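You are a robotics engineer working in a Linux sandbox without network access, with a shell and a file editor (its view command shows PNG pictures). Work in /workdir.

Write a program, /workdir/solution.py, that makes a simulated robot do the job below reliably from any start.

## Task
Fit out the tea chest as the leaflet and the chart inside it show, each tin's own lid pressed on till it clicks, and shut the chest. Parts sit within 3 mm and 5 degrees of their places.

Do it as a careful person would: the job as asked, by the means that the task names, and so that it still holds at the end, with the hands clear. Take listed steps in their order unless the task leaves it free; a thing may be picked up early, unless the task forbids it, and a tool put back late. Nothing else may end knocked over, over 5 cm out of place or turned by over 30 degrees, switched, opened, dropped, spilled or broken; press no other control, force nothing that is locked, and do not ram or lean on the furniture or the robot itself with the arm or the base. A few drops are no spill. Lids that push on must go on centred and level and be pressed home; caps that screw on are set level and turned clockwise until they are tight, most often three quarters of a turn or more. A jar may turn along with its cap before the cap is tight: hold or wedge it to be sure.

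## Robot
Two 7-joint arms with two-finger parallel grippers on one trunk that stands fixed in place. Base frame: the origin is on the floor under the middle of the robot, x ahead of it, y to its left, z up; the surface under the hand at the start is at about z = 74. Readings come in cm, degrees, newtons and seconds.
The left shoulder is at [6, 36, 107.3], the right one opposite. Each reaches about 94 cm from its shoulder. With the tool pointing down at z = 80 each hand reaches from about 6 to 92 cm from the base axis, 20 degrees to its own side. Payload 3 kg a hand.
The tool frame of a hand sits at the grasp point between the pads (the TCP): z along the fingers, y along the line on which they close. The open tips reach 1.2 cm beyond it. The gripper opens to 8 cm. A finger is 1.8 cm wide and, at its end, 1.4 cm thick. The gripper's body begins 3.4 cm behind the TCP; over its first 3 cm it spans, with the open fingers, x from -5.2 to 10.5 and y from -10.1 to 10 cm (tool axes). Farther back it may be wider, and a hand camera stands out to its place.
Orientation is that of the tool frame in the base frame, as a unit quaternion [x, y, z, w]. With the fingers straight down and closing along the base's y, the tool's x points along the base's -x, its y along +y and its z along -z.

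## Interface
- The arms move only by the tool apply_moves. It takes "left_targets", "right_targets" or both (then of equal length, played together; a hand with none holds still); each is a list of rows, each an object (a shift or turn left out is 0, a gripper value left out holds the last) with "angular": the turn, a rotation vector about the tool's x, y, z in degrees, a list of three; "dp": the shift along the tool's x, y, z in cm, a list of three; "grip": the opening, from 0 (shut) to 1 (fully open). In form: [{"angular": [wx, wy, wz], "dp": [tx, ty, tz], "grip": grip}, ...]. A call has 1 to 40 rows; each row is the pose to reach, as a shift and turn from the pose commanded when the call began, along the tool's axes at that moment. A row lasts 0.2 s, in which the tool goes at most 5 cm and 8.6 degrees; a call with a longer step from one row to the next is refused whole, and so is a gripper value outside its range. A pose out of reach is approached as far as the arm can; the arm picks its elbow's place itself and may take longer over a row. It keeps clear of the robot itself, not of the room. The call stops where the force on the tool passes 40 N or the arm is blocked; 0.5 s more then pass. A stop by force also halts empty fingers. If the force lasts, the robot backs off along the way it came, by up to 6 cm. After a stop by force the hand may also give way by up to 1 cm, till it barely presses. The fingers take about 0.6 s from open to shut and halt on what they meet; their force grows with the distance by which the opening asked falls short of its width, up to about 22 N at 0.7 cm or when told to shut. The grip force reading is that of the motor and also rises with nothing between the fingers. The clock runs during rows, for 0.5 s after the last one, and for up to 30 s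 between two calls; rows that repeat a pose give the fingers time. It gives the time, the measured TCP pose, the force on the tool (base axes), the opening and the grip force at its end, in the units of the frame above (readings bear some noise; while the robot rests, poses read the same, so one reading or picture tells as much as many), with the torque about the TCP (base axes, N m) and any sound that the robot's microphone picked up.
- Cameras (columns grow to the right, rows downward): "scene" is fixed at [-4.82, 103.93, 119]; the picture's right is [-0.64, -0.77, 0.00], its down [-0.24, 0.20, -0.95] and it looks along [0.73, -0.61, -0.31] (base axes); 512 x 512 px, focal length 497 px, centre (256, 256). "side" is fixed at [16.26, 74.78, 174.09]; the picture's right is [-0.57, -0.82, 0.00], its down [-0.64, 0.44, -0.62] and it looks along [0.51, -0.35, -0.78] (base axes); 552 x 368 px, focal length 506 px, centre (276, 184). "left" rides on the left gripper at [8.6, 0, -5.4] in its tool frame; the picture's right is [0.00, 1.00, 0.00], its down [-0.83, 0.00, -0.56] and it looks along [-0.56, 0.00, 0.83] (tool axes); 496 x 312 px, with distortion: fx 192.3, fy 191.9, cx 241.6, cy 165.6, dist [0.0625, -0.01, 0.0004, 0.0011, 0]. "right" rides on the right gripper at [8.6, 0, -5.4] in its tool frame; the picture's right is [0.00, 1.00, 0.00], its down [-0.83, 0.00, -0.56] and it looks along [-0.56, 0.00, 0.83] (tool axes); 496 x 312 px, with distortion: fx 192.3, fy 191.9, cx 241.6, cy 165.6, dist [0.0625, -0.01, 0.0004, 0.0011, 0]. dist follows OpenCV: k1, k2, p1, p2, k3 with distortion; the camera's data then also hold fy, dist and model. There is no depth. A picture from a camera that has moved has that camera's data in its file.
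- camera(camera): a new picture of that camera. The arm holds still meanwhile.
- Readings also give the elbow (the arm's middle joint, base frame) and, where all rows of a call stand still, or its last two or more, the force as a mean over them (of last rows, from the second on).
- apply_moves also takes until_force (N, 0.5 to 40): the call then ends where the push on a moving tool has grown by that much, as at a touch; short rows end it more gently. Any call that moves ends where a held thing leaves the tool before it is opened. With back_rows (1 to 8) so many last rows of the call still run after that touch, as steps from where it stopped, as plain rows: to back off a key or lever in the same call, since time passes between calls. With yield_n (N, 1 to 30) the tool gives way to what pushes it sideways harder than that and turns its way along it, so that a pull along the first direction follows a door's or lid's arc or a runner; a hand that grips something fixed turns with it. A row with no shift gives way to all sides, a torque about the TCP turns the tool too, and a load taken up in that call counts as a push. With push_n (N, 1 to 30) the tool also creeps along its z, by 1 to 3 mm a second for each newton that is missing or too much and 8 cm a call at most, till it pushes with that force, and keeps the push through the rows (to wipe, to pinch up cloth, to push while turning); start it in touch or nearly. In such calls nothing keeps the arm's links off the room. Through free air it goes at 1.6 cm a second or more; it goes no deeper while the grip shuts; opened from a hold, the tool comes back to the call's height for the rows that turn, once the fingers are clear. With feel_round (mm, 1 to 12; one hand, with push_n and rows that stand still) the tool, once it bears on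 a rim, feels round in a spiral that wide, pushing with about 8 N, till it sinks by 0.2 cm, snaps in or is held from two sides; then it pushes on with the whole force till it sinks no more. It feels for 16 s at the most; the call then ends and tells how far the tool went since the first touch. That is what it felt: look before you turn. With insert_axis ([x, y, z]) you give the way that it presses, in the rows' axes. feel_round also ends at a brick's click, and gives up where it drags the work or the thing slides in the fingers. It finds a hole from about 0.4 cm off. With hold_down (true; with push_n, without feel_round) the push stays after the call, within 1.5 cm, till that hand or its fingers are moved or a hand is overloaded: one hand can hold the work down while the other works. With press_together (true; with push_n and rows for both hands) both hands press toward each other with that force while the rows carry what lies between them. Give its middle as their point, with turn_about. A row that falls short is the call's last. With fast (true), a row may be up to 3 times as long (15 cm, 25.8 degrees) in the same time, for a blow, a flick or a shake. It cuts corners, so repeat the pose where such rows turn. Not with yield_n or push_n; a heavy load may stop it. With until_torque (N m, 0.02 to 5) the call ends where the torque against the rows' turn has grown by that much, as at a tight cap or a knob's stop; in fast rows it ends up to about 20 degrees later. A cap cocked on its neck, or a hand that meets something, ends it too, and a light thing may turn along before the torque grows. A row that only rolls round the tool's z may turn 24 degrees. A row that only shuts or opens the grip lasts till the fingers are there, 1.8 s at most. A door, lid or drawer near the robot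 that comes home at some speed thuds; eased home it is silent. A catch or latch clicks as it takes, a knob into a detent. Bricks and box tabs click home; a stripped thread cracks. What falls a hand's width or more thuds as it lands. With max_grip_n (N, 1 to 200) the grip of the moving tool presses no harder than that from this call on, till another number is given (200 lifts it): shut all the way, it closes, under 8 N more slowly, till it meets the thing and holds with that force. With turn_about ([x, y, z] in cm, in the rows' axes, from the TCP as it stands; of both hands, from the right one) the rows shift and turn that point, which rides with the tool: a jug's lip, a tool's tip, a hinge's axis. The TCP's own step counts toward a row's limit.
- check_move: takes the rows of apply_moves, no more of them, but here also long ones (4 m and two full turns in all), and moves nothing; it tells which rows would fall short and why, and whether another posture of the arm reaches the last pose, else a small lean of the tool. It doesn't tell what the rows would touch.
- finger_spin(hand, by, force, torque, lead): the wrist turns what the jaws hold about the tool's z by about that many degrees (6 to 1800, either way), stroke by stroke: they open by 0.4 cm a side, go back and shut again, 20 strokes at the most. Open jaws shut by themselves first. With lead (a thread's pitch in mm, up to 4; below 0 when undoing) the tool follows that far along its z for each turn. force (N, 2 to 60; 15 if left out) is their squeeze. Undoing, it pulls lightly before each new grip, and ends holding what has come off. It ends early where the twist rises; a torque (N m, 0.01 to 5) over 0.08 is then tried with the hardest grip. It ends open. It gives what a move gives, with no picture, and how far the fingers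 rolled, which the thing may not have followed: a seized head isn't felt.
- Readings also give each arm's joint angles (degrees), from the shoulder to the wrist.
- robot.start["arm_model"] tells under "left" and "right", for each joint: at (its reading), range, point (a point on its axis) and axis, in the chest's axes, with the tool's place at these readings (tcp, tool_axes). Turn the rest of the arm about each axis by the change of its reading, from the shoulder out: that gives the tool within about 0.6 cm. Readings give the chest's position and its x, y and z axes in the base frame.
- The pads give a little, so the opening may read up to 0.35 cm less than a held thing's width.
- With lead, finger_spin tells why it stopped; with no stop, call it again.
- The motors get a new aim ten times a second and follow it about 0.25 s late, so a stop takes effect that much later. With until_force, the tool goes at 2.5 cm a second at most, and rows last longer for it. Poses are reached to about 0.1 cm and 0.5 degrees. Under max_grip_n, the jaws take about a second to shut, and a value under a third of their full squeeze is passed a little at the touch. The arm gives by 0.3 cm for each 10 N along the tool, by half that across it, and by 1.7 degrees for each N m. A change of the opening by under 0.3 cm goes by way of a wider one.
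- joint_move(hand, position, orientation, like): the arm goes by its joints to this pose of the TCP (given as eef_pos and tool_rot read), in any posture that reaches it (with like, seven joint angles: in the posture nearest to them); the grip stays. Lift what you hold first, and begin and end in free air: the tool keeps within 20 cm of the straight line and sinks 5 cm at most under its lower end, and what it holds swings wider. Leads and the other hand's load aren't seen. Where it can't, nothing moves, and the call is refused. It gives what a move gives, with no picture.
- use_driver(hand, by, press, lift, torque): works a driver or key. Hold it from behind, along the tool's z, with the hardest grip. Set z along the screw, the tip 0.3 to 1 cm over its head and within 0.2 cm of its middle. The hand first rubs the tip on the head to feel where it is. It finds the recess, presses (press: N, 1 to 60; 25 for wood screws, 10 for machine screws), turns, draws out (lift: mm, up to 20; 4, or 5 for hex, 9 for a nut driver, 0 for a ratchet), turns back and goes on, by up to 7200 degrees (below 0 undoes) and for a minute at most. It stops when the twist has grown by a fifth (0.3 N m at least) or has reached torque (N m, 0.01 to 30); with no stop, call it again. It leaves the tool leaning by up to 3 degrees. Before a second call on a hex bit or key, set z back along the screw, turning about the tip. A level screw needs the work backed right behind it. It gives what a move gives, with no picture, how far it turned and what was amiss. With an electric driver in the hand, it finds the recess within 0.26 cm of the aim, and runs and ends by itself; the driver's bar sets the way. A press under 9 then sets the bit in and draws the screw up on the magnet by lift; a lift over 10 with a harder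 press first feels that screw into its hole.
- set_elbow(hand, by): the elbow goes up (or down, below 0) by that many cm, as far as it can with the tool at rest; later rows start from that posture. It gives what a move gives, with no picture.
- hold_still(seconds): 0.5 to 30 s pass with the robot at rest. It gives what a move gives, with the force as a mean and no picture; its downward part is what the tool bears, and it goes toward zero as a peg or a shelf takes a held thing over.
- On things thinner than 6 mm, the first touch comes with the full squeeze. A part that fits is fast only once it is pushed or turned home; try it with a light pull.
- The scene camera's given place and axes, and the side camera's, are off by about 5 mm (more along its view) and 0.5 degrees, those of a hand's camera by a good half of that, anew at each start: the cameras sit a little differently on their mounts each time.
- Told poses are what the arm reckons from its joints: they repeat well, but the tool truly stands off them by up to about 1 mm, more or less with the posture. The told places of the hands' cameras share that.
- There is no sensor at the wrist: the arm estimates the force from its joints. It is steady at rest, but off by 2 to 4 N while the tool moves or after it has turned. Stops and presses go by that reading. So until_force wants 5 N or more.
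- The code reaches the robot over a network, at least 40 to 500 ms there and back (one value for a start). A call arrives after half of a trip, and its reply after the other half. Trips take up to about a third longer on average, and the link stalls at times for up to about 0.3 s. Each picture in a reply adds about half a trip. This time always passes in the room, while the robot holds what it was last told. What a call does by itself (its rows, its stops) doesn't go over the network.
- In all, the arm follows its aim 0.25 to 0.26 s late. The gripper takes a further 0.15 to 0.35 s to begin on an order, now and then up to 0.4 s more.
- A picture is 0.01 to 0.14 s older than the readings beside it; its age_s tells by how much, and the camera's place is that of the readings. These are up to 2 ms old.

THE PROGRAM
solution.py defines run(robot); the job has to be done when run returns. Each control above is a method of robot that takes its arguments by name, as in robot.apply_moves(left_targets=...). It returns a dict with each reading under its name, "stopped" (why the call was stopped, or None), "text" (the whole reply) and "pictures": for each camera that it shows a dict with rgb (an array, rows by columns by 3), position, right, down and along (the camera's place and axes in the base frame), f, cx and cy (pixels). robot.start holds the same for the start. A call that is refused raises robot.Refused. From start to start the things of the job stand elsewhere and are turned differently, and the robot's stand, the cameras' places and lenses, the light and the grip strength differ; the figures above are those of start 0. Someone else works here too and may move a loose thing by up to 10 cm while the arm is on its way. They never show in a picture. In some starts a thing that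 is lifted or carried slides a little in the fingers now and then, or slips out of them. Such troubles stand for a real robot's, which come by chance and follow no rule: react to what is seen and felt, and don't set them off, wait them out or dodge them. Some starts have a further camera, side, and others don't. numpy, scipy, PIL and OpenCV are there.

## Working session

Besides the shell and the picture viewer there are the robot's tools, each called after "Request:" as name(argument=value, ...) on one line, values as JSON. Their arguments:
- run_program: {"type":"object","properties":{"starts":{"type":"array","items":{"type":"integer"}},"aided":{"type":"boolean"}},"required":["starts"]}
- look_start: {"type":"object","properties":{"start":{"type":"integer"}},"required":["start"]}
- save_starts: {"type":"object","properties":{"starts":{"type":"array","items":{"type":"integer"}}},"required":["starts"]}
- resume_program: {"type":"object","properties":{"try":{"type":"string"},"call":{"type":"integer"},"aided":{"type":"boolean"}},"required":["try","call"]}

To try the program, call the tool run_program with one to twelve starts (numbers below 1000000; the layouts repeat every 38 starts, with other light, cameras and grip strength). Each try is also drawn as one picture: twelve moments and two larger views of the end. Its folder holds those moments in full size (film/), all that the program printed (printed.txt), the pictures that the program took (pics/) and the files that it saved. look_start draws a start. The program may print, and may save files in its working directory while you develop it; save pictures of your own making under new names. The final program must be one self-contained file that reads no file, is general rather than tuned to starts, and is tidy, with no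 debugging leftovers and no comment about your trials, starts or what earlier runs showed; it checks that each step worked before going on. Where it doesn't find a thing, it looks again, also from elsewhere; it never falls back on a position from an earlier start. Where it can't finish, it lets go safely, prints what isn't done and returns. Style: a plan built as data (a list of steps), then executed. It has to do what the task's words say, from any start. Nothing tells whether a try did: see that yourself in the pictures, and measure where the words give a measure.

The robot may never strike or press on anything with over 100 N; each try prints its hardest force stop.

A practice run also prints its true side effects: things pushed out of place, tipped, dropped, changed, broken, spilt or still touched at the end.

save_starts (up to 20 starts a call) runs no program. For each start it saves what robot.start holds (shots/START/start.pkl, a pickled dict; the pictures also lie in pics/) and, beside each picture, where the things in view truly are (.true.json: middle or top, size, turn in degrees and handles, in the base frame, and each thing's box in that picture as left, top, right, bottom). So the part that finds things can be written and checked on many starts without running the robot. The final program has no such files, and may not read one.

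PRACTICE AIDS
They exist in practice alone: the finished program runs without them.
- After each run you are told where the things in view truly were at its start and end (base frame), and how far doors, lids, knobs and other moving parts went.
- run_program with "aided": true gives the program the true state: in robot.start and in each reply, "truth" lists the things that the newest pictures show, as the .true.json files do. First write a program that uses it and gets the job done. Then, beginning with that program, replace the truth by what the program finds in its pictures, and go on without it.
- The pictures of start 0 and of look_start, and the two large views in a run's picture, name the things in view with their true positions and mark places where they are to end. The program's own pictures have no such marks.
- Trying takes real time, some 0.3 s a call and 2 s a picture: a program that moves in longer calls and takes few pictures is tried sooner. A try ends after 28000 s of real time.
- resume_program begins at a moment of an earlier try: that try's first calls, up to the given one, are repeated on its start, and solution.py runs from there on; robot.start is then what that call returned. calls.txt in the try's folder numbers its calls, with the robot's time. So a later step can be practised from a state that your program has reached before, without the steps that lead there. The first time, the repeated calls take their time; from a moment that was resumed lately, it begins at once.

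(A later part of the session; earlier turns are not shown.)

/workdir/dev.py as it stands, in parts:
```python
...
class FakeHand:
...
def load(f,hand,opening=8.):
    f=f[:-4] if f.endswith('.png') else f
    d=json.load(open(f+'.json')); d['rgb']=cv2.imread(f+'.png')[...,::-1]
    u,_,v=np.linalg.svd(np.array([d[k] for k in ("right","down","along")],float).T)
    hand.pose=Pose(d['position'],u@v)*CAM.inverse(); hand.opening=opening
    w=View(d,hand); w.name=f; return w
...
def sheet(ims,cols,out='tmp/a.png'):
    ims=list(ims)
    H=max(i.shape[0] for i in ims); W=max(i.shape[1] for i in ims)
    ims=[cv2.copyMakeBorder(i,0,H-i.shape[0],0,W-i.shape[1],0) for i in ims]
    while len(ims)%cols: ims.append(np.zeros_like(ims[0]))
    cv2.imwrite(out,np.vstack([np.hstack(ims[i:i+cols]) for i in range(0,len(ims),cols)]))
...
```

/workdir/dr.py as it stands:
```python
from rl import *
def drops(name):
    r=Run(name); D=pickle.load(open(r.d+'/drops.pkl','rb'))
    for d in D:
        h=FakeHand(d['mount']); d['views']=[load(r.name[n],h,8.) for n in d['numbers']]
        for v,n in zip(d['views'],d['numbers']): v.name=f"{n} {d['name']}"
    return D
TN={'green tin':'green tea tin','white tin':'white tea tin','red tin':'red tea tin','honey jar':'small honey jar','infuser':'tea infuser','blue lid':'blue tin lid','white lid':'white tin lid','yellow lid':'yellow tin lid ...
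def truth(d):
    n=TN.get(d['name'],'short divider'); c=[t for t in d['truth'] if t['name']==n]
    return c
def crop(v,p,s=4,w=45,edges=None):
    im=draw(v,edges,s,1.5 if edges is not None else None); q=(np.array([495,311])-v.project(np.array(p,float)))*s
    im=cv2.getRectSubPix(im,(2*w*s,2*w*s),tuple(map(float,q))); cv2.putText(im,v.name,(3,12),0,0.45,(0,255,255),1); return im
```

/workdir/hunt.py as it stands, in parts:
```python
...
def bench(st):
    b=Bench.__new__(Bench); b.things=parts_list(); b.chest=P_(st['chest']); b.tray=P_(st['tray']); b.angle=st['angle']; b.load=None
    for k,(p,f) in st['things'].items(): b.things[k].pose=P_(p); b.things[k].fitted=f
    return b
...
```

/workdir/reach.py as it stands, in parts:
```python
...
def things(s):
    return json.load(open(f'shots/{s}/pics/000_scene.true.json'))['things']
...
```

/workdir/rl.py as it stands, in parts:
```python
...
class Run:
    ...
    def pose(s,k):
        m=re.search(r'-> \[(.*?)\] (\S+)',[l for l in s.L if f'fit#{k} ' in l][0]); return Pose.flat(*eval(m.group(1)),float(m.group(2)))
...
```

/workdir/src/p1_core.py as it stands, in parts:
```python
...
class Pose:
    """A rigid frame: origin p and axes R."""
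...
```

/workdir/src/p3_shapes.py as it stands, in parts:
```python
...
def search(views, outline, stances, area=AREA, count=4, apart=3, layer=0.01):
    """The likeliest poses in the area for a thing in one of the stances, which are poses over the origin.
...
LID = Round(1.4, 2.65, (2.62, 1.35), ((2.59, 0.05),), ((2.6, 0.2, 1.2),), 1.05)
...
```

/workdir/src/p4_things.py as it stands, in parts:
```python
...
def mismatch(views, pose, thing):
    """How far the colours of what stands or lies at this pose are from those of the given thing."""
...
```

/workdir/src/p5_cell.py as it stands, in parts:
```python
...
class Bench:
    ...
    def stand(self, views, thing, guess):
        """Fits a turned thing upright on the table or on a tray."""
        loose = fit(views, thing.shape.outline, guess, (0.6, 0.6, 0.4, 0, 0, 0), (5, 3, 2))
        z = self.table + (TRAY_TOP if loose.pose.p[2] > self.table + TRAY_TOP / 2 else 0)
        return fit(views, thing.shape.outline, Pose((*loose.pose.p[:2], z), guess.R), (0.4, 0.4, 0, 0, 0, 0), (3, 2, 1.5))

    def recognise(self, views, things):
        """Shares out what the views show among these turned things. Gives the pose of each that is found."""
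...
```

Request:
run_program(starts=[9,13])

```text
start 9: the program crashed; ended at 1960 s after 945 calls; force stops 0; side effects: chest top green is still touched; picture: runs/028_start9/film.png
truly, at the start (base frame, cm): tea chest middle [73.5, 29.9, 76.7], turned -79.0 degrees; long divider middle [87.8, -3.9, 76.9], turned -91.0 degrees; short divider middle [82.8, 3.7, 76.9], turned -91.0 degrees; short divider middle [82.7, -11.3, 76.9], turned -91.0 degrees; short divider middle [77.8, -3.7, 76.9], turned -91.0 degrees; green tea tin middle [72.7, 50.7, 78.0], turned -106.0 degrees; red tea tin middle [64.2, 68.1, 78.0], turned -92.0 degrees; yellow tea tin middle [81.9, 59.0, 78.0], turned -78.0 degrees; blue tea tin middle [63.7, 50.9, 78.0], turned -106.0 degrees; white tea tin middle [73.1, 67.9, 78.0], turned -92.0 degrees; purple tea tin middle [63.9, 59.5, 78.0], turned -78.0 degrees; tea infuser middle [82.1, 67.6, 78.2], turned 178.0 degrees; small honey jar middle [72.9, 59.3, 78.1], turned -92.0 degrees; green tin lid middle [71.1, -3.7, 75.6], turned 179.0 degrees; red tin lid middle [62.4, -12.8, 75.6], turned 179.0 degrees; yellow tin lid middle [62.6, 5.6, 75.6], turned 179.0 degrees
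truly, at the end (base frame, cm): tea chest middle [73.3, 29.9, 76.7], turned -80.0 degrees; long divider middle [73.4, 29.9, 77.0], turned -80.0 degrees; short divider middle [72.3, 36.0, 77.0], turned 10.0 degrees; short divider middle [73.4, 29.9, 77.0], turned 10.0 degrees; short divider middle [74.4, 23.8, 77.0], turned 10.0 degrees; green tea tin middle [71.0, 47.9, 77.4], turned 2.0 degrees; red tea tin middle [75.9, 33.5, 78.1], turned -78.0 degrees; yellow tea tin middle [76.9, 27.4, 78.1], turned -80.0 degrees; blue tea tin middle [68.6, 38.5, 78.1], turned -80.0 degrees; white tea tin middle [69.8, 32.5, 78.1], turned -80.0 degrees; purple tea tin middle [70.9, 26.3, 78.1], turned -80.0 degrees; tea infuser middle [78.1, 21.4, 78.3], turned 166.0 degrees; small honey jar middle [72.0, 20.2, 78.2], turned -79.0 degrees; green tin lid middle [72.3, 39.2, 86.9], turned -117.0 degrees; red tin lid middle [61.2, -16.7, 75.6], turned 166.0 degrees; yellow tin lid middle [62.6, 5.5, 75.6], turned 180.0 degrees
fit the long divider: the long divider stuck in its grooves.
fill cell 1 of the back row: the green tin lay where the hand had no room to take it.
fill cell 1 of the back row: the green tin lay where the hand had no room to take it.
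fill cell 1 of the back row: the green tin lay where the hand had no room to take it.
fill cell 1 of the back row: the green tin lay where the hand had no room to take it.
FAILED fill cell 1 of the back row
fill cell 4 of the front row: the honey jar was not stood up.
press the green lid on: the green lid did not click.
press the green lid on: the green lid did not click.
Traceback (most recent call last):
  File "solution.py", line 1882, in run
    step(job, *arguments)
    ~~~~^^^^^^^^^^^^^^^^^
  File "solution.py", line 1942, in _w
    try: return step(job, *a)
                ~~~~^^^^^^^^^
  File "solution.py", line 1776, in fit_lid
    self.press_on(lid, tin, home)
    ~~~~~~~~~~~~~^^^^^^^^^^^^^^^^
  File "solution.py", line 1756, in press_on
    tin.pose = fit([view.without(self.held()(LID.points()))], lambda eye: TIN.outline(eye, ENTRY), tin.pose,
               ~~~^^^^^^^^^^^^^^^^^^^^^^^^^^^^^^^^^^^^^^^^^^^^^^^^^^^^^^^^^^^^^^^^^^^^^^^^^^^^^^^^^^^^^^^^^^
  File "solution.py", line 1915, in fit
    f = _fit(views, outline, pose, sigma, *a, **k); w = _who()
  File "solution.py", line 285, in fit
    pairs, seen, back = [], 0, pose.inverse()
                               ^^^^^^^^^^^^
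AttributeError: 'NoneType' object has no attribute 'inverse'

start 13: the program ran to its end; ended at 4002 s after 1473 calls; force stops 0; side effects: none; picture: runs/028_start13/film.png
truly, at the start (base frame, cm): tea chest middle [69.2, 27.2, 76.7], turned -113.0 degrees; long divider middle [87.5, -4.5, 76.9], turned -90.0 degrees; short divider middle [82.5, 3.0, 76.9], turned -90.0 degrees; short divider middle [82.5, -12.0, 76.9], turned -90.0 degrees; short divider middle [77.5, -4.5, 76.9], turned -90.0 degrees; green tea tin middle [73.0, 49.4, 78.0], turned -104.0 degrees; red tea tin middle [64.0, 66.6, 78.0], turned -90.0 degrees; yellow tea tin middle [82.0, 58.0, 78.0], turned -76.0 degrees; blue tea tin middle [64.0, 49.4, 78.0], turned -104.0 degrees; white tea tin middle [73.0, 66.6, 78.0], turned -90.0 degrees; purple tea tin middle [64.0, 58.0, 78.0], turned -76.0 degrees; tea infuser middle [82.0, 66.6, 78.2], turned 180.0 degrees; small honey jar middle [73.0, 58.0, 78.1], turned -90.0 degrees; green tin lid middle [70.8, -4.5, 75.6], turned 180.0 degrees; red tin lid middle [62.2, -13.7, 75.6], turned 180.0 degrees; yellow tin lid middle [62.2, 4.7, 75.6], turned 180.0 degrees
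truly, at the end (base frame, cm): tea chest middle [78.8, 22.3, 76.7], turned -150.0 degrees; long divider middle [78.8, 22.3, 77.0], turned -150.0 degrees; short divider middle [84.2, 25.4, 77.0], turned -60.0 degrees; short divider middle [78.8, 22.3, 77.0], turned -61.0 degrees; short divider middle [73.4, 19.3, 77.0], turned -60.0 degrees; green tea tin middle [88.5, 24.1, 78.1], turned -151.0 degrees; red tea tin middle [77.5, 43.1, 76.5], turned -90.0 degrees; yellow tea tin middle [77.7, 18.0, 78.1], turned -154.0 degrees; blue tea tin middle [85.4, 29.6, 78.1], turned -150.0 degrees; white tea tin middle [80.1, 26.5, 78.1], turned -150.0 degrees; purple tea tin middle [70.7, 29.0, 77.1], turned -110.0 degrees; tea infuser middle [71.9, 15.3, 78.3], turned 35.0 degrees; small honey jar middle [69.1, 20.7, 78.2], turned -154.0 degrees; green tin lid middle [88.5, 24.1, 80.9], turned 101.0 degrees; red tin lid middle [70.7, 29.0, 79.9], turned -150.0 degrees; yellow tin lid middle [77.7, 18.0, 80.9], turned 85.0 degrees
fill cell 2 of the back row: the red tin lay where the hand had no room to take it.
fill cell 2 of the back row: the red tin lay where the hand had no room to take it.
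fill cell 2 of the back row: the red tin lay where the hand had no room to take it.
fill cell 2 of the back row: the red tin lay where the hand had no room to take it.
FAILED fill cell 2 of the back row
fill cell 4 of the back row: the infuser lay where the hand had no room to take it.
fill cell 4 of the back row: the infuser is not where it was.
fill cell 2 of the front row: the white tin lay where the hand had no room to take it.
fill cell 3 of the front row: the purple tin is not to be seen.
fill cell 3 of the front row: the purple tin is not to be seen.
fill cell 3 of the front row: the purple tin is not to be seen.
fill cell 3 of the front row: the purple tin is not to be seen.
FAILED fill cell 3 of the front row
press the red lid on: the chest is not where it was.
press the red lid on: the red lid does not stand where it was put.
press the red lid on: the red lid does not stand where it was put.
press the red lid on: the red lid does not stand where it was put.
press the red lid on: the red lid does not stand where it was put.
FAILED press the red lid on
press the purple lid on: something is in the left hand's way.
press the purple lid on: something is in the left hand's way.
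press the purple lid on: something is in the left hand's way.
press the purple lid on: something is in the left hand's way.
press the purple lid on: something is in the left hand's way.
FAILED press the purple lid on
```

```bash
cd /workdir; cat > hs.py <<'E'
import sys,glob,re
for pat in sys.argv[1:]:
  for d in sorted(glob.glob(f'runs/{pat}*')):
    print('####',d); out=[]
    for l in open(d+'/log.txt'):
        l=re.sub(r" c\[[^\]]*\]|<fit_\w+|<take_\w+|<fetch|'stops so far[^']*'|'hardest[^']*'| +(?= )|\[, \]|\[\]|\.0(?=[],])",'',l.rstrip())
        l=re.sub(r'(\.\d\d)\d+',r'\1',l).replace(', ',',')
        if l.startswith('===') : head=l
        if re.search(r'^!!!|^ (hunt|any grip|meeting|place|note)|out of reach|limit|refused|blocked|leant',l) or (re.search(r' (set_up|hand_over|drag|grip<hand_over|grip<seize<set_up)',l) and re.search(r'grip<|until_force|push_n|stopped',l) and '-v' in sys.argv):
            if 'staged' in l: print('\n##',head[4:22],end='')
            print(' |',l[:150].strip(),end='')
    print()
E
python hs.py 028_start9 | cut -c1-1500
```

```text
#### runs/028_start9
 | !!! setback the long divider stuck in its grooves
## step 8 after call  | note staged drop green tin 7 | !!! setback the green tin has left the hand | hunt green tin [72,39,74] [71.4,47.9,77.4] 87 87 0.37 | hunt green tin [71,48,74] [71.4,47.8,77.4] 89 85 0.58 | note drag [2.5,0,0] -75.0 180.0 -1 | !!! setback the green tin lay where the hand had no room to take it | hunt green tin [72,47,74] [73,47.7,77.4] 89 89 0.55 | note drag [0,5,0] -75.0 180.0 0.09 | !!! setback the green tin lay where the hand had no room to take it | hunt green tin [71,47,74] [72.8,47.7,77.5] 89 89 0.58 | note drag [0,5,0] -75.0 180.0 0.06 | !!! setback the green tin lay where the hand had no room to take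 it | hunt green tin [71,47,74] [72.4,47.5,77.5] 89 91 0.59 | note drag [0,5,0] -75.0 180.0 0.36 | !!! setback the green tin lay where the hand had no room to take it
## step 9 after call  | note staged drop red tin 10 | !!! setback the red tin has left the hand | hunt red tin [72,54,74] [71.6,54,78.2] 2 0 0.57
## step 10 after call | note staged drop yellow tin 16 | !!! setback the yellow tin has left the hand | hunt yellow tin [76,36,74] [63.8,29.1,76.6] 88 18 0.58 | hunt yellow tin [64,29,74] [63,28.9,76.6] 90 12 0.58 | any grip [0,0,0.8] 90 0 11 180 0.16 | note tight [3.39] 0.26 | meeting [0,0,5.4] 150.0 [(82,121),(107,121)] | place [-7.31,-4.6,0.9] 0 0.69 | any grip [0,0,5.4] 180 0 -22 180 0.64 | place [-7.31,-4.6,0.9] 0 0.69
## step 11 after call | note staged drop infuser 11 | !!! setback the infuser has left the hand | hunt infuser [81,61,74] [81.4,61.1,78.2] 1 0 0.68
## step 12 after call | note staged drop blue tin 1 | !!! setback the blue tin has left the hand | hunt blue tin [64,51,74] [63.8,51,78.1] 1 0 0.63
## step 13 after call | note staged drop white tin 17 | !!! setback the white tin has left the hand | hunt white tin [74,69,74] [73.6,68.7,78] 2 0 0.7
## step 14 after call | note staged drop purple tin 7 | !!! setback the purple tin has left the hand | hunt purple tin [64,60,74] [64.3,59.6,78.1] 2 0 0.52
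## step 15 after call | note staged drop honey jar 1 | !!! setback the honey jar has left the hand | hunt honey jar [73,59,74] [73,59.3,78.1] 0 0 0.71 | !!! setback the honey jar has left the hand | hunt honey jar [73,59,74] [69.9,63.8,77.4] 92 -56 0.64 | any grip [0,0,0.8] 90 0 -55 178 0.43 | meeting [0,0,5.6] 150.0 [(82,121),(107,121)] | place [-7.31,-4.6,0.9] 0 0.70 | any grip [0,0,5.6] 180 0 -65 180 0.63 | place [-7.31,-4.6,0.9] 0 0.70 | !!! setback the honey jar has left the hand | hunt honey jar [67,-8,74] [61.6,-8.8,77.4] 90 -151 0.6 | any grip [0,0,0.8] 90 0 27 165 0.36 | meeting [0,0,5.6] 150.0 [(82,121),(107,121)] | place [-10.17,-6.9,0.9] 0 0.73 | any grip [0,0,5.6] 180 0 -39 180 0.64 | place [-10.17,-6.9,0.9] 0 0.73 | !!! setback the honey jar was not stood up | hunt honey jar [64,-11,74] [64.2,-10.6,78.1] 0 0 0.68 | !!! setback the green lid did not click | !!! setback the green lid did not click | hunt green lid [71,-4,74] [71.4,-3.8,75.5] 1 0 0.7
```

```bash
cd /workdir; python hs.py 028_start13 | cut -c1-1300; grep -n "=== step 3" -A32 runs/028_start9/log.txt | grep -E "in hand|fit_divider n|start_div|setback" | cut -c1-200
```

```text
#### runs/028_start13
 | note missed
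## step 8 after call  | note staged drop green tin 7 | !!! setback the green tin has left the hand | hunt green tin [73,36,74] [75,45.8,77.4] 87 66 0.43 | hunt green tin [75,46,74] [74.9,45.8,77.4] 89 64 0.61 | any grip [0,0,0.8] 90 0 69 165 0.36 | meeting [0,0,5.4] 180.0 [(-90,135),(75,135)] | place [-7.31,-4.6,0.9] 0 0.69
## step 9 after call  | note staged drop red tin 18 | !!! setback the red tin has left the hand | hunt red tin [69,37,74] [83.5,47.8,76.5] 81 93 0.29 | hunt red tin [84,48,74] [82.1,51.6,77.4] 89 133 0.51 | note drag [-3.54,-3.54,0] -89.99 180.0 0.02 | !!! setback the red tin lay where the hand had no room to take it | hunt red tin [79,48,74] [80.5,50.3,77.5] 90 133 0.56 | note drag [3.54,-3.54,0] -89.99 180.0 0.41 | !!! setback the red tin lay where the hand had no room to take it | hunt red tin [84,47,74] [80.3,50.2,77.5] 89 133 0.53 | note drag [3.54,-3.54,0] -89.99 180.0 0.40 | !!! setback the red tin lay where the hand had no room to take it | hunt red tin [84,47,74] [80.3,50.2,77.5] 89 133 0.57 | note drag [3.54,-3.54,0] -89.99 180.0 0.40 | !!! setback the red tin lay where the hand had no room to take it
## step 10 after call | note staged drop yellow tin 6 | !!! setback the yellow tin has left the hand | hunt yellow tin [73,47,74] [70.4,49.5,77.4] 89 151 0.56 | any grip [0,0,0.8] 75 0 -28 164 0.19 | meeting [0,0,5.4] 165.0 [(78,122),(-41,122)] | place [-7.31,-4.6,0.9] 0 0.69 | any grip [0,0,5.4] 180 0 62 180 0.62 | place [-7.31,-4.6,0.9] 0 0.69
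## step 11 after call | note staged drop infuser 33 | !!! setback the infuser has left the hand | hunt infuser [65,19,74] [62.7,19.9,78.3] 4 1 0.37 | hunt infuser [64,14,74] [63,20.1,77.9] 164 -19 0.33 | hunt infuser [63,20,74] [62.4,20.2,77.4] 177 180 0.44 | note drag [-3.54,-3.54,0] -89.99 180.0 -2.48 | !!! setback the infuser lay where the hand had no room to take it | hunt infuser [59,17,74] [62.7,20.3,78.3] 175 -180 0.45 | any grip [0,0,0.8] 0 0 -30 175 0.37 | meeting [0,0,5.8] 180.0 [(0,90),(-15,90)] | place [-7.31,-4.6,0.9] 0 0.70 | !!! setback the infuser is not where it was | hunt infuser [67,-9,74] [67.4,-8.8,78] 176 180 0.54 | any grip [0,0,0.8] 0 0 -15 176 0.43 | meeting [0,0,5.8] 180.0 [(0,90),(-15,90)] | place [-7.31,-4.6,0.9] 0 0.69
## step 12 after call | note staged drop blue tin 1 | !!! setback the blue tin has left the hand | hunt blue tin [64,49,74] [64.3,49.3,78.1] 2 0 0.59
## step 13 after call | note staged drop white tin 11 | !!! setback the white tin has left the hand | hunt white tin [70,55,74] [68.9,63.1,77.5] 89 133 0.64 | hunt white tin [69,63,74] [68.9,63.2,77.4] 89 133 0.55 | note drag [0,5,0] -89.99 180.0 0.39 | !!! setback the white tin lay where the hand had no room to take it | hunt white tin [69,68,74] [70.6,64.8,77.5] 89 147 0.59 | any grip [0,0,0.8] 90 0 -37 165 0.20 | note tight [3.73] 0.34 | meeting [0,0,5.4] 150.00 [(82,121),(107,121)] | place [-7.31,-4.6,0.9] 0 0.69 | any grip [0,0,5.4] 180 0 -39 180 0.64 | place [-7.31,-4.6,0.9] 0 0.69
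## step 14 after call | note staged drop purple tin 14 | !!! setback the purple tin has left the hand | hunt purple tin [61,27,74] [74.1,20.8,83.8] 28 14 0.1 | hunt purple tin [64,14,74] [60.5,28.5,82.3] 19 -1 -0.06 | hunt purple tin [64,38,74] [75.3,42.6,76.5] 85 -5 0.07 | hunt purple tin [66,-10,74] [50.5,4.2,84.1] 55 88 0.0 | hunt purple tin [68,62,74] [80.7,52.1,78.1] 42 165 0.17 | hunt purple tin [82,10,74] [87,15.3,81.3] 36 -4 0.15 | hunt purple tin [84,44,74] [75.3,42.6,76.5] 87 167 0.01 | !!! setback the purple tin is not to be seen | hunt purple tin [61,27,74] [73.3,33.8,85.9] 42 152 0.01 | hunt purple tin [64,14,74] [74,19.6,84.2] 11 0 -0.07 | hunt purple tin [64,38,74] [76.2,26.6,83.5] 66 151 0.28 | hunt purple tin [66,-10,74] [52.5,4,82.6] 53 88 0.09 | hunt purple tin [68,62,74] [63.1,68.4,76.2] 78 0 -0.12 | hunt purple tin [82,10,74] [93.9,21.9,77.5] 66 17 0.19 | hunt purple tin [84,44,74] [95.2,48.2,79.3] 46 163 0.13 | !!! setback the purple tin is not to be seen | hunt purple tin [61,27,74] [50.9,41.9,82.7] 50 90 0.2 | hunt purple tin [64,14,74] [73.9,19.1,84.3] 5 0 -0.1 | hunt purple tin [64,38,74] [75.3,42.6,76.5] 84 -7 0.03 | hunt purple tin [66,-10,74] [51,5,84.1] 46 93 0.06 | hunt purple tin [68,62,74] [67.3,50.2,84.3] 39 90 0.17 | hunt purple tin [82,10,74] [
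## step 15 after call | note staged drop honey jar 22 | !!! setback the honey jar has left the hand | hunt honey jar [60,21,74] [72.3,14.8,83.3] 176 180 0.25 | hunt honey jar [64,14,74] [65,25.2,78] 4 76 0.55 | hunt honey jar [65,25,74] [65,25.2,78.2] 1 0 0.52 | any grip [0,0,5.6] 180 0 -60 179 0.54 | place [-7.31,-4.6,0.9] 0 0.70 | !!! setback the chest is not where it was | !!! setback the red lid does not stand where it was put | !!! setback the red lid does not stand where it was put | !!! setback the red lid does not stand where it was put | !!! setback the red lid does not stand where it was put | note drag [-5,0,0] 45.00 180.0 0.62 | note tight [-0.52] -0.5 | !!! setback something is in the left hand's way | note drag [-5,0,0] 15.00 180.0 0.62 | note tight [-0.46] -0.52 | !!! setback something is in the left hand's way | hunt purple lid [71,5,74] [71,4.6,75.6] 1 0 0.66 | note drag [-5,0,0] 45.00 180.0 0.62 | note tight [-0.52] -0.48 | !!! setback something is in the left hand's way | hunt purple lid [71,5,74] [71,4.5,75.6] 1 0 0.69 | note drag [-5,0,0] 29.99 180.0 0.62 | note tight [-0.47] -0.49 | !!! setback something is in the left hand's way | hunt purple lid [71,5,74] [71.1,4.5,75.5] 1 0 0.66 | note drag [-5,0,0] 15.00 180.0 0.61 | note tight [-0.51] -0.5 | !!! setback
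78- 46 l take_divider<fit_divider n1  p[74.0, -6.2, 80.8] c[-6.29, -35.67, 6.8] h-90 F[0.9, -3.5, 2.9] w2.8   
79- 47 l pick<take_divider<fit_divider n5 {'until_force': 7} p[74.0, -6.1, 78.3] c[-6.32, -35.49, 4.34] h-90 F[-0.5, 1.2, -2.1] w2.8   
81- 49 l pick<take_divider<fit_divider n3  p[74.1, -6.1, 80.4] c[-6.23, -35.5, 6.41] h-90 F[-1.8, 0.5, -2.2] w0.56   
82- 50 l travel<fit_divider n20  p[72.4, 31.6, 84.0] c[-0.89, 1.79, 9.96] h-79 F[-0.3, -0.1, 0.0] w0.56   
83- 51 r fit_divider n14  p[59.9, 21.3, 85.1] c[-15.11, -5.99, 11.09] h25 F[-2.2, 0.7, -1.4] w0.0 : [27.7, -16.19, 121.6]  
84- 52 l look watch_divider<start_divider<fit_divider
85- 53 r look watch_divider<start_divider<fit_divider
86-      fit#23 check_chest<watch_divider<start_divider [52] d[-0.04, -0.02, 0.05] r[0.0, 0.0, -0.1] -> [73.57, 29.95, 74.04] 10.6 s0.95 n76 
87-      fit#24 watch_divider<start_divider<fit_divider [53] d[0.0, 0.0, 0.0] r[0.0, 0.0, 0.0] -> [73.57, 29.95, 73.99] 10.6 s0.88 n130 mount [-0.13, 0.13, -0.15] [0.21, -0.02, 0.04]
88-      fit#25 check_load<watch_divider<start_divider [52, 53] d[-0.0, -0.0, -0.0] r[-0.0, 0.0, 0.0] -> [72.35, 31.51, 83.96] 100.8 s0.89 n126 
89-   in hand [-0.05, -0.06, 0.0] [-0.2, 0.3, -0.1] 0.89 126
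90- 54 l start_divider<fit_divider n3  p[73.2, 31.8, 83.6] c[-0.02, 1.86, 9.58] h-79 F[-1.2, -0.3, -1.2] w0.56   
91- 55 l settle<start_divider<fit_divider n1  p[73.3, 31.8, 83.6] c[0.11, 1.86, 9.61] h-79 F[-0.2, 0.1, -1.2] w0.56   
92- 56 l settle<start_divider<fit_divider n1  p[73.2, 31.7, 83.5] c[-0.03, 1.78, 9.53] h-79 F[-1.1, 1.3, -1.2] w0.56   
93- 57 l start_divider<fit_divider n25 {'until_force': 14} p[73.3, 32.0, 81.9] c[0.12, 2.1, 7.92] h-79 F[-0.3, -0.1, 2.4] w0.56   
94- 58 l look watch_divider<start_divider<fit_divider
95- 59 r look watch_divider<start_divider<fit_divider
96-      fit#26 check_chest<watch_divider<start_divider [58] d[0.0, 0.1, 0.06] r[0.0, 0.0, -0.1] -> [73.55, 30.04, 74.05] 10.6 s1.00 n66 
97-      fit#27 watch_divider<start_divider<fit_divider [59] d[0.0, 0.0, 0.0] r[0.0, 0.0, 0.0] -> [73.55, 30.04, 73.99] 10.6 s0.78 n119 mount [-0.15, 0.21, -0.14] [0.4, 0.05, 0.05]
98-      fit#28 check_load<watch_divider<start_divider [58, 59] d[0.01, 0.01, 0.01] r[0.0, 0.0, -0.0] -> [73.39, 32.08, 81.92] 101.5 s0.88 n149 
99-   in hand [0.03, 0.1, -0.02] [0.1, -1.5, -0.3] 0.88 149
100- 60 l fit_divider n18 {'until_force': 18} p[73.3, 32.0, 81.0] c[0.08, 1.97, 7.03] h-79 F[-1.3, -0.2, 0.5] w0.56  stopped in row 8 (left hand): F 
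101-!!! setback the long divider stuck in its grooves
116- 72 l travel<fit_divider n20  p[72.1, 31.6, 83.8] c[-1.18, 1.8, 9.76] h-79 F[-0.4, -1.4, -0.3] w0.56   
117- 73 r fit_divider n14  p[59.9, 21.4, 84.7] c[-15.05, -6.03, 10.68] h25 F[-2.0, 0.3, -1.1] w0.0 : [28.41, -16.6, 121.1]  
118- 74 l look watch_divider<start_divider<fit_divider
119- 75 r look watch_divider<start_divider<fit_divider
120-      fit#30 check_chest<watch_divider<start_divider [74] d[-0.02, -0.03, 0.05] r[0.0, 0.0, -0.0] -> [73.56, 30.02, 74.04] 10.5 s0.97 n76 
121-      fit#31 watch_divider<start_divider<fit_divider [75] d[0.0, 0.0, 0.0] r[0.0, 0.0, 0.0] -> [73.56, 30.02, 73.99] 10.5 s0.84 n117 mount [-0.13, 0.2, -0.19] [0.45, 0.02, 0.07]
122-      fit#32 check_load<watch_divider<start_divider [74, 75] d[0.01, 0.01, 0.0] r[-0.1, 0.0, 0.1] -> [72.14, 31.68, 83.75] 100.3 s0.93 n118 
123-   in hand [0.06, 0.06, -0.02] [0.1, -4.4, 0.6] 0.93 118
124- 76 l start_divider<fit_divider n2  p[73.2, 31.9, 83.5] c[-0.03, 1.89, 9.52] h-79 F[-0.4, -0.9, -1.6] w0.56   
125- 77 l settle<start_divider<fit_divider n1  p[73.1, 31.8, 83.6] c[-0.12, 1.8, 9.63] h-79 F[0.3, -0.8, -1.0] w0.56   
126- 78 l start_divider<fit_divider n25 {'until_force': 14} p[73.1, 31.8, 81.6] c[-0.08, 1.87, 7.65] h-79 F[0.6, -0.1, -0.3] w0.56   
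127- 79 l look watch_divider<start_divider<fit_divider
128- 80 r look watch_divider<start_divider<fit_divider
129-      fit#33 check_chest<watch_divider<start_divider [79] d[-0.02, 0.0, 0.06] r[0.0, 0.0, 0.2] -> [73.54, 30.02, 74.05] 10.7 s0.92 n66 
130-      fit#34 watch_divider<start_divider<fit_divider [80] d[0.0, 0.0, 0.0] r[0.0, 0.0, 0.0] -> [73.54, 30.02, 73.99] 10.7 s0.80 n118 mount [-0.14, 0.22, -0.21] [0.52, 0.08, 0.0]
131-      fit#35 check_load<watch_divider<start_divider [79, 80] d[-0.0, -0.01, -0.0] r[-0.0, 0.0, 0.0] -> [73.11, 31.79, 81.71] 101.1 s0.84 n128 
132-   in hand [-0.06, -0.04, -0.06] [-0.1, -0.1, -0.5] 0.84 128
133- 81 l fit_divider n17 {'until_force': 18} p[73.2, 31.8, 78.4] c[-0.01, 1.82, 4.42] h-79 F[-1.3, -0.4, -1.9] w0.56  stopped in row 17 (left hand): F 
134- 82 l grip<let_go<fit_divider n1  p[73.1, 31.8, 78.4] c[-0.09, 1.82, 4.37] h-79 F[-0.7, 0.0, -1.6] w2.17   
135- 83 l fit_divider n5  p[71.2, 31.4, 83.3] c[-2.08, 1.83, 9.27] h-79 F[0.3, -0.2, 0.3] w2.17   
136- 84 r park_right<fit_divider n15  p[35.0, -19.1, 104.8] c[-46.95, -41.13, 30.78] h0 F[-0.1, -0.1, -0.4] w0.0 : [-7.4, -38.11, 136.99]  
145- 89 l take_divider<fit_divider n1  p[69.2, 1.6, 80.7] c[-9.55, -27.15, 6.73] h-90 F[-1.6, 0.2, 1.2] w2.76   
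146- 90 l pick<take_divider<fit_divider n5 {'until_force': 7} p[69.2, 1.7, 78.4] c[-9.54, -27.04, 4.42] h-90 F[-0.3, -0.3, -1.1] w2.76   
```

```bash
cd /workdir; grep -n "chest is not where" runs/028_start13/log.txt; awk '/=== step 17/,/chest is not where/' runs/028_start13/log.txt | cut -c1-210 | tail -14; cat > t30.py <<'E'
from hunt import *
D=drops('028_start13'); ims=[]
for i,d in enumerate(D):
    if d['name'] in('infuser','purple tin'): print(i,d['name'],d['spot'].round(),d['numbers'],end=';')
    if i>26: break
k=[i for i,d in enumerate(D) if d['name']=='infuser']; p=[i for i,d in enumerate(D) if d['name']=='purple tin']
for i,c in ((k[2],(62.7,20,77.6)),(k[4],(67.4,-8.8,78)),(p[0],(61,27,77))):
    for v in D[i]['views'][:4]: ims.append(crop(v,c,3,50) if i!=p[0] else cv2.resize(crop(v,c,2,150),(300,300)))
sheet(ims,4)
E
python t30.py
```

```text
1793:!!! setback the chest is not where it was
1462 l grip<shut_chest n1  p[84.8, 12.2, 94.3] c[11.81, -0.01, 20.29] h-60 F[-1.0, -0.5, 0.4] w1.52   
1463 l shut_chest n39  p[74.6, 29.7, 82.9] c[-8.44, 0.07, 8.84] h-60 F[-3.8, 1.5, 0.9] w1.52   
1464 l shut_chest n5  p[74.6, 29.7, 82.6] c[-8.48, 0.09, 8.63] h-60 F[-4.3, 4.1, 1.5] w1.52   
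1465 l shut_chest n5  p[74.6, 29.8, 82.3] c[-8.46, 0.14, 8.26] h-60 F[-2.9, 7.4, 1.0] w1.52   
1466 l shut_chest n5  p[74.6, 29.8, 82.1] c[-8.47, 0.15, 8.09] h-60 F[-2.1, 7.8, 4.0] w1.52   
1467 l shut_chest n5  p[74.7, 29.8, 82.1] c[-8.46, 0.15, 8.04] h-60 F[-1.6, 9.4, 14.5] w1.52   
1468 l grip<shut_chest n1  p[74.7, 29.8, 82.1] c[-8.5, 0.19, 8.08] h-60 F[0.7, -0.9, 3.7] w4.0   ['heard: thud']
1469 l shut_chest n4  p[73.0, 31.8, 85.1] c[-11.04, -0.27, 11.1] h-60 F[-0.1, -0.6, -0.6] w4.02   
1470 l travel<look_from<sweep n5  p[79.6, 36.7, 91.1] c[-12.01, 7.9, 17.08] h-84 F[-0.3, -0.4, 0.7] w8.0   
1471 l look look_from<sweep<find_cover
1472 l travel<look_from<sweep n7  p[65.9, 28.6, 91.0] c[-11.91, -8.01, 16.95] h-35 F[0.5, -1.4, -0.1] w8.0   
1473 l look look_from<sweep<find_cover
   cover 0.45415854575687886 0.738255033557047
    cpu 1.3
8 infuser [65. 19. 74.] [480, 482, 484, 486];9 infuser [64. 14. 74.] [488, 490, 492, 494];10 infuser [63. 20. 74.] [496, 498, 500, 502];11 infuser [59. 17. 74.] [524, 526, 528, 530];12 infuser [67. -9. 74.] [570, 572, 574, 576];17 purple tin [61. 27. 74.] [829, 831, 833, 835];18 purple tin [64. 14. 74.] [837, 839, 841, 843];19 purple tin [64. 38. 74.] [845, 847, 849, 851];20 purple tin [ 66. -10.  74.] [853, 855, 857, 859];21 purple tin [68. 62. 74.] [861, 863, 865, 867];22 purple tin [82. 10. 74.] [869, 871, 873, 875];23 purple tin [84. 44. 74.] [877, 879, 881, 883];24 purple tin [61. 27. 74.] [902, 904, 906, 908];25 purple tin [64. 14. 74.] [910, 912, 914, 916];26 purple tin [64. 38. 74.] [918, 920, 922, 924];27 purple tin [ 66. -10.  74.] [926, 928, 930, 932];
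```

View /workdir/tmp/a.png

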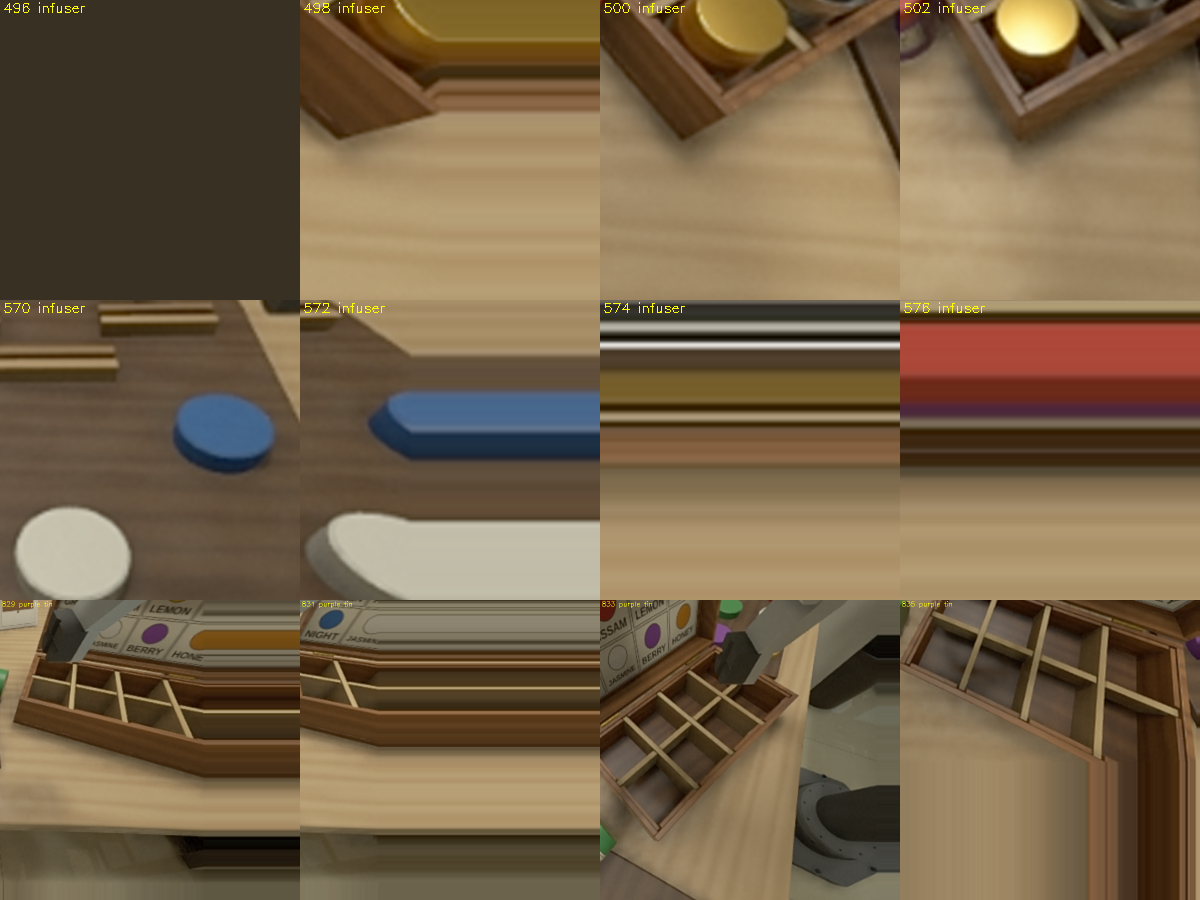

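```bash
cd /workdir; cat rl.py | head -20; ls runs/028_start13/pics | grep png | sed -n '1,3p;60,66p' | paste -s; sed -n 1783,1793p runs/028_start13/log.txt | cut -c1-200
```

```text
from dev import *
import pickle,re
class Run:
    def __init__(s,name):
        d=s.d='runs/'+name; s.F=pickle.load(open(d+'/fits.pkl','rb')); s.S=pickle.load(open(d+'/states.pkl','rb'))
        fs=sorted(f for f in glob.glob(d+'/pics/*.png') if not os.path.basename(f).startswith('000'))
        s.L=open(d+'/log.txt').read().split('\n')
        nums=[int(l.split()[0]) for l in s.L if l.split()[2:3]==['look']]
        s.name=dict(zip(nums,fs[-len(nums):]))
    def views(s,k,hand=None):
        hs={}; out=[]
        for n,side,op,m,E in s.F[k]:
            h=hs.setdefault(side,hand or FakeHand(m)); v=load(s.name[n],h,op); v.name=str(n); v.number=n; out.append(v)
        return out
    def fits(s,pat): return [int(re.search(r'fit#(\d+)',l).group(1)) for l in s.L if 'fit#' in l and re.search(pat,l)]
    def pose(s,k):
        m=re.search(r'-> \[(.*?)\] (\S+)',[l for l in s.L if f'fit#{k} ' in l][0]); return Pose.flat(*eval(m.group(1)),float(m.group(2)))
    def chest(s,i): return Pose(s.S[i]['chest'][0],np.array(s.S[i]['chest'][1]))
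000_left.png	000_right.png	000_scene.png	1058_left.png	105_right.png	1060_left.png	1062_left.png	1065_left.png	1067_left.png	1069_left.png
1222 l settle<set_down<press_on n10  p[69.3, 30.5, 81.1] c[-1.15, 3.03, 7.09] h23 F[-4.6, 5.0, 0.0] w5.1   
1223 l settle<set_down<press_on n3  p[72.1, 29.5, 81.1] c[1.82, 3.24, 7.09] h23 F[-1.2, 5.7, -0.2] w5.1   
1224 l set_down<press_on<fit_lid n10 {'until_force': 5} p[72.1, 29.5, 81.1] c[1.85, 3.21, 7.08] h23 F[0.0, -0.1, -0.9] w5.1  stopped in row 2 (left hand): F 
1225 l grip<let_go<set_down n1  p[72.1, 29.5, 81.1] c[1.83, 3.21, 7.07] h23 F[0.1, -0.3, -0.3] w6.0   
1226 l look set_down<press_on<fit_lid
   probe red lid [1.97, 3.26, 6.39] [-0.08, -0.03, 0.02] 0.37777777777777777
1227 l set_down<press_on<fit_lid n5  p[72.1, 29.4, 83.1] c[1.82, 3.17, 9.07] h23 F[0.1, 0.5, -1.6] w6.0   
1228 l travel<look_from<centre n2  p[71.4, 29.7, 85.4] c[1.06, 3.16, 11.35] h23 F[0.1, -0.7, -0.7] w6.0   
1229 l look look_from<centre<fit_lid
      fit#298 check_chest<centre<fit_lid [1229] d[-0.1, 0.03, -0.0] r[0.0, 0.0, 0.0] -> [69.11, 27.3, 74.02] -22.7 s0.08 n12 
!!! setback the chest is not where it was
```

```bash
cd /workdir; sed -i "s|if not os.path.basename(f).startswith('000'))|if not os.path.basename(f).startswith('000')); fs.sort(key=lambda f:int(os.path.basename(f).split('_')[0]))|" rl.py; python t30.py >/dev/null; sed -n 1770,1782p runs/028_start13/log.txt | cut -c1-230
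```

```text
1213 l grip<seize<pick n1  p[62.5, -13.7, 76.6] c[9.57, -40.39, 2.58] h-10 F[0.3, -0.6, -0.1] w5.1   
1214 l pick<take_round<press_on n3  p[62.5, -13.7, 78.6] c[9.52, -40.36, 4.57] h-10 F[0.1, -0.4, -1.8] w5.1   
1215 l travel<look_from<press_on n26  p[71.2, 29.8, 88.0] c[0.81, 3.16, 13.98] h23 F[-0.8, -0.8, -1.4] w5.1   
1216 l look look_from<press_on<fit_lid
      fit#295 check_chest<press_on<fit_lid [1216] d[-0.04, -0.03, 0.03] r[0.0, 0.0, -0.0] -> [69.19, 27.23, 74.05] -22.7 s0.90 n141 
      fit#296 check_load<press_on<fit_lid [1216] d[-0.01, -0.01, 0.01] r[0.0, -0.1, -0.0] -> [71.28, 29.85, 87.97] -157.4 s0.74 n28 
   in hand [-0.06, -0.03, 0.05] [0.1, -2.0, -0.0] 0.74 28
      fit#297 press_on<fit_lid [1216] d[0.01, -0.04, 0.0] r[0.0, 0.0, 0.0] -> [60.59, 33.16, 74.92] 0.0 s0.18 n3 
1217 l press_on<fit_lid n10  p[60.6, 33.1, 83.4] c[-10.16, 2.1, 9.4] h22 F[-0.4, -1.0, -0.4] w5.1   
1218 l settle<press_on<fit_lid n1  p[60.6, 33.1, 83.4] c[-10.16, 2.15, 9.38] h23 F[-0.7, 0.0, -0.4] w5.1   
1219 l press_on<fit_lid n12 {'until_force': 7} p[60.6, 33.2, 81.0] c[-10.2, 2.21, 7.02] h23 F[-1.2, -1.0, 0.1] w5.1   
1220 l press_on<fit_lid n1 {'push_n': 15, 'feel_round': 4, 'insert_axis': [0.2647818330803703, 0.001122575881427182, 0.9643076898448906]} p[60.6, 33.2, 80.9] c[-10.2, 2.16, 6.89] h23 F[-0.1, -0.7, 0.4] w5.1  stopped in row 1 (left
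1221 l press_on<fit_lid n1  p[60.6, 33.2, 81.1] c[-10.23, 2.2, 7.12] h23 F[-0.2, 0.0, -0.3] w5.1   
```

View /workdir/tmp/a.png

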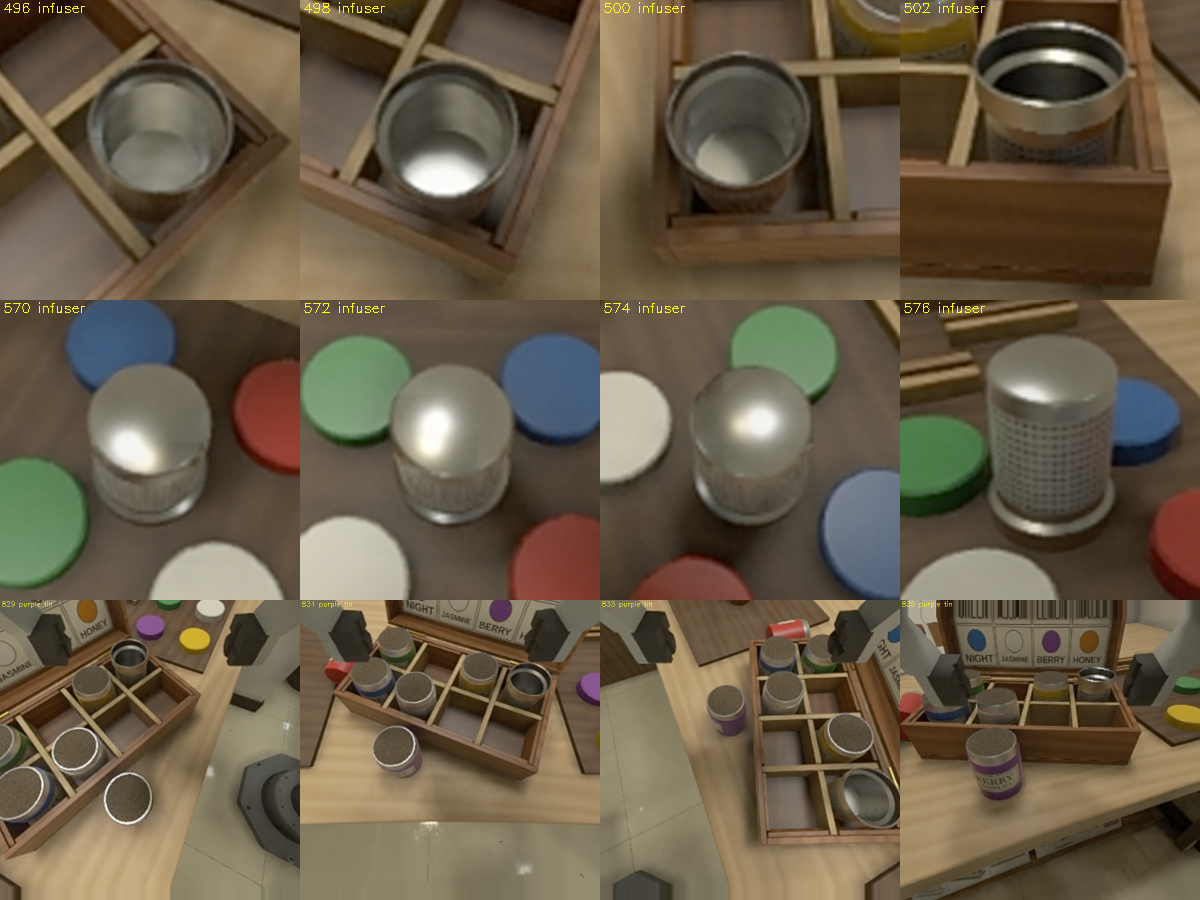

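```bash
cd /workdir; cat > t31.py <<'E'
from hunt import *
import dev
D=drops('028_start13'); d=D[17]; st=d['state']
print({k:(None if p is None else np.round(p[0],1).tolist(),st['lost'][k] is not None) for k,(p,f) in st['things'].items() if not f and 'lid' not in k})
r=Run('028_start13'); n0=d['numbers'][0]; nums=[n for n in sorted(r.name) if n<n0][-8:]; print(nums)
h=FakeHand(d['mount']); V=[load(r.name[n],h,8.) for n in nums]
b=bench(st); things=[t for t in b.things.values() if isinstance(t.shape,Round) and not t.fitted and t.shape is not LID]
old=dev.linear_sum_assignment
def lsa(c): print([t.name for t in things]); print(c.round(2)); return old(c)
dev.linear_sum_assignment=lsa
print({t.name:p.p.round(1) for t,p in b.recognise(V,things).items()})
P=Pose((60.6,33.2,74.0)); f=b.stand(d['views'],b.things['purple tin'],P); print(f.pose.p,f.support,[round(mismatch(d['views'],f.pose,t),2) for t in things])
for z in (74.9,74): print(z,[round(mismatch(V,Pose((*f.pose.p[:2],z)),t),2) for t in things])
E
python t31.py
```

```text
{'red tin': ([60.6, 33.2, 74.9], True), 'purple tin': (None, True), 'honey jar': ([73.1, 58.0, 74.9], False)}
[813, 815, 817, 819, 821, 823, 825, 827]
['red tin', 'purple tin', 'honey jar']
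[[0.41 0.45 0.11]
 [0.41 0.43 0.45]]
{'honey jar': array([73.1, 58. , 74.9]), 'red tin': array([60.6, 33.2, 74.9])}
[60.53397776 33.15016122 74.02      ] 0.7559523809523809 [np.float64(0.32), np.float64(0.2), np.float64(0.6)]
74.9 [np.float64(0.29), np.float64(0.34), np.float64(0.45)]
74 [np.float64(0.29), np.float64(0.23), np.float64(0.58)]
```

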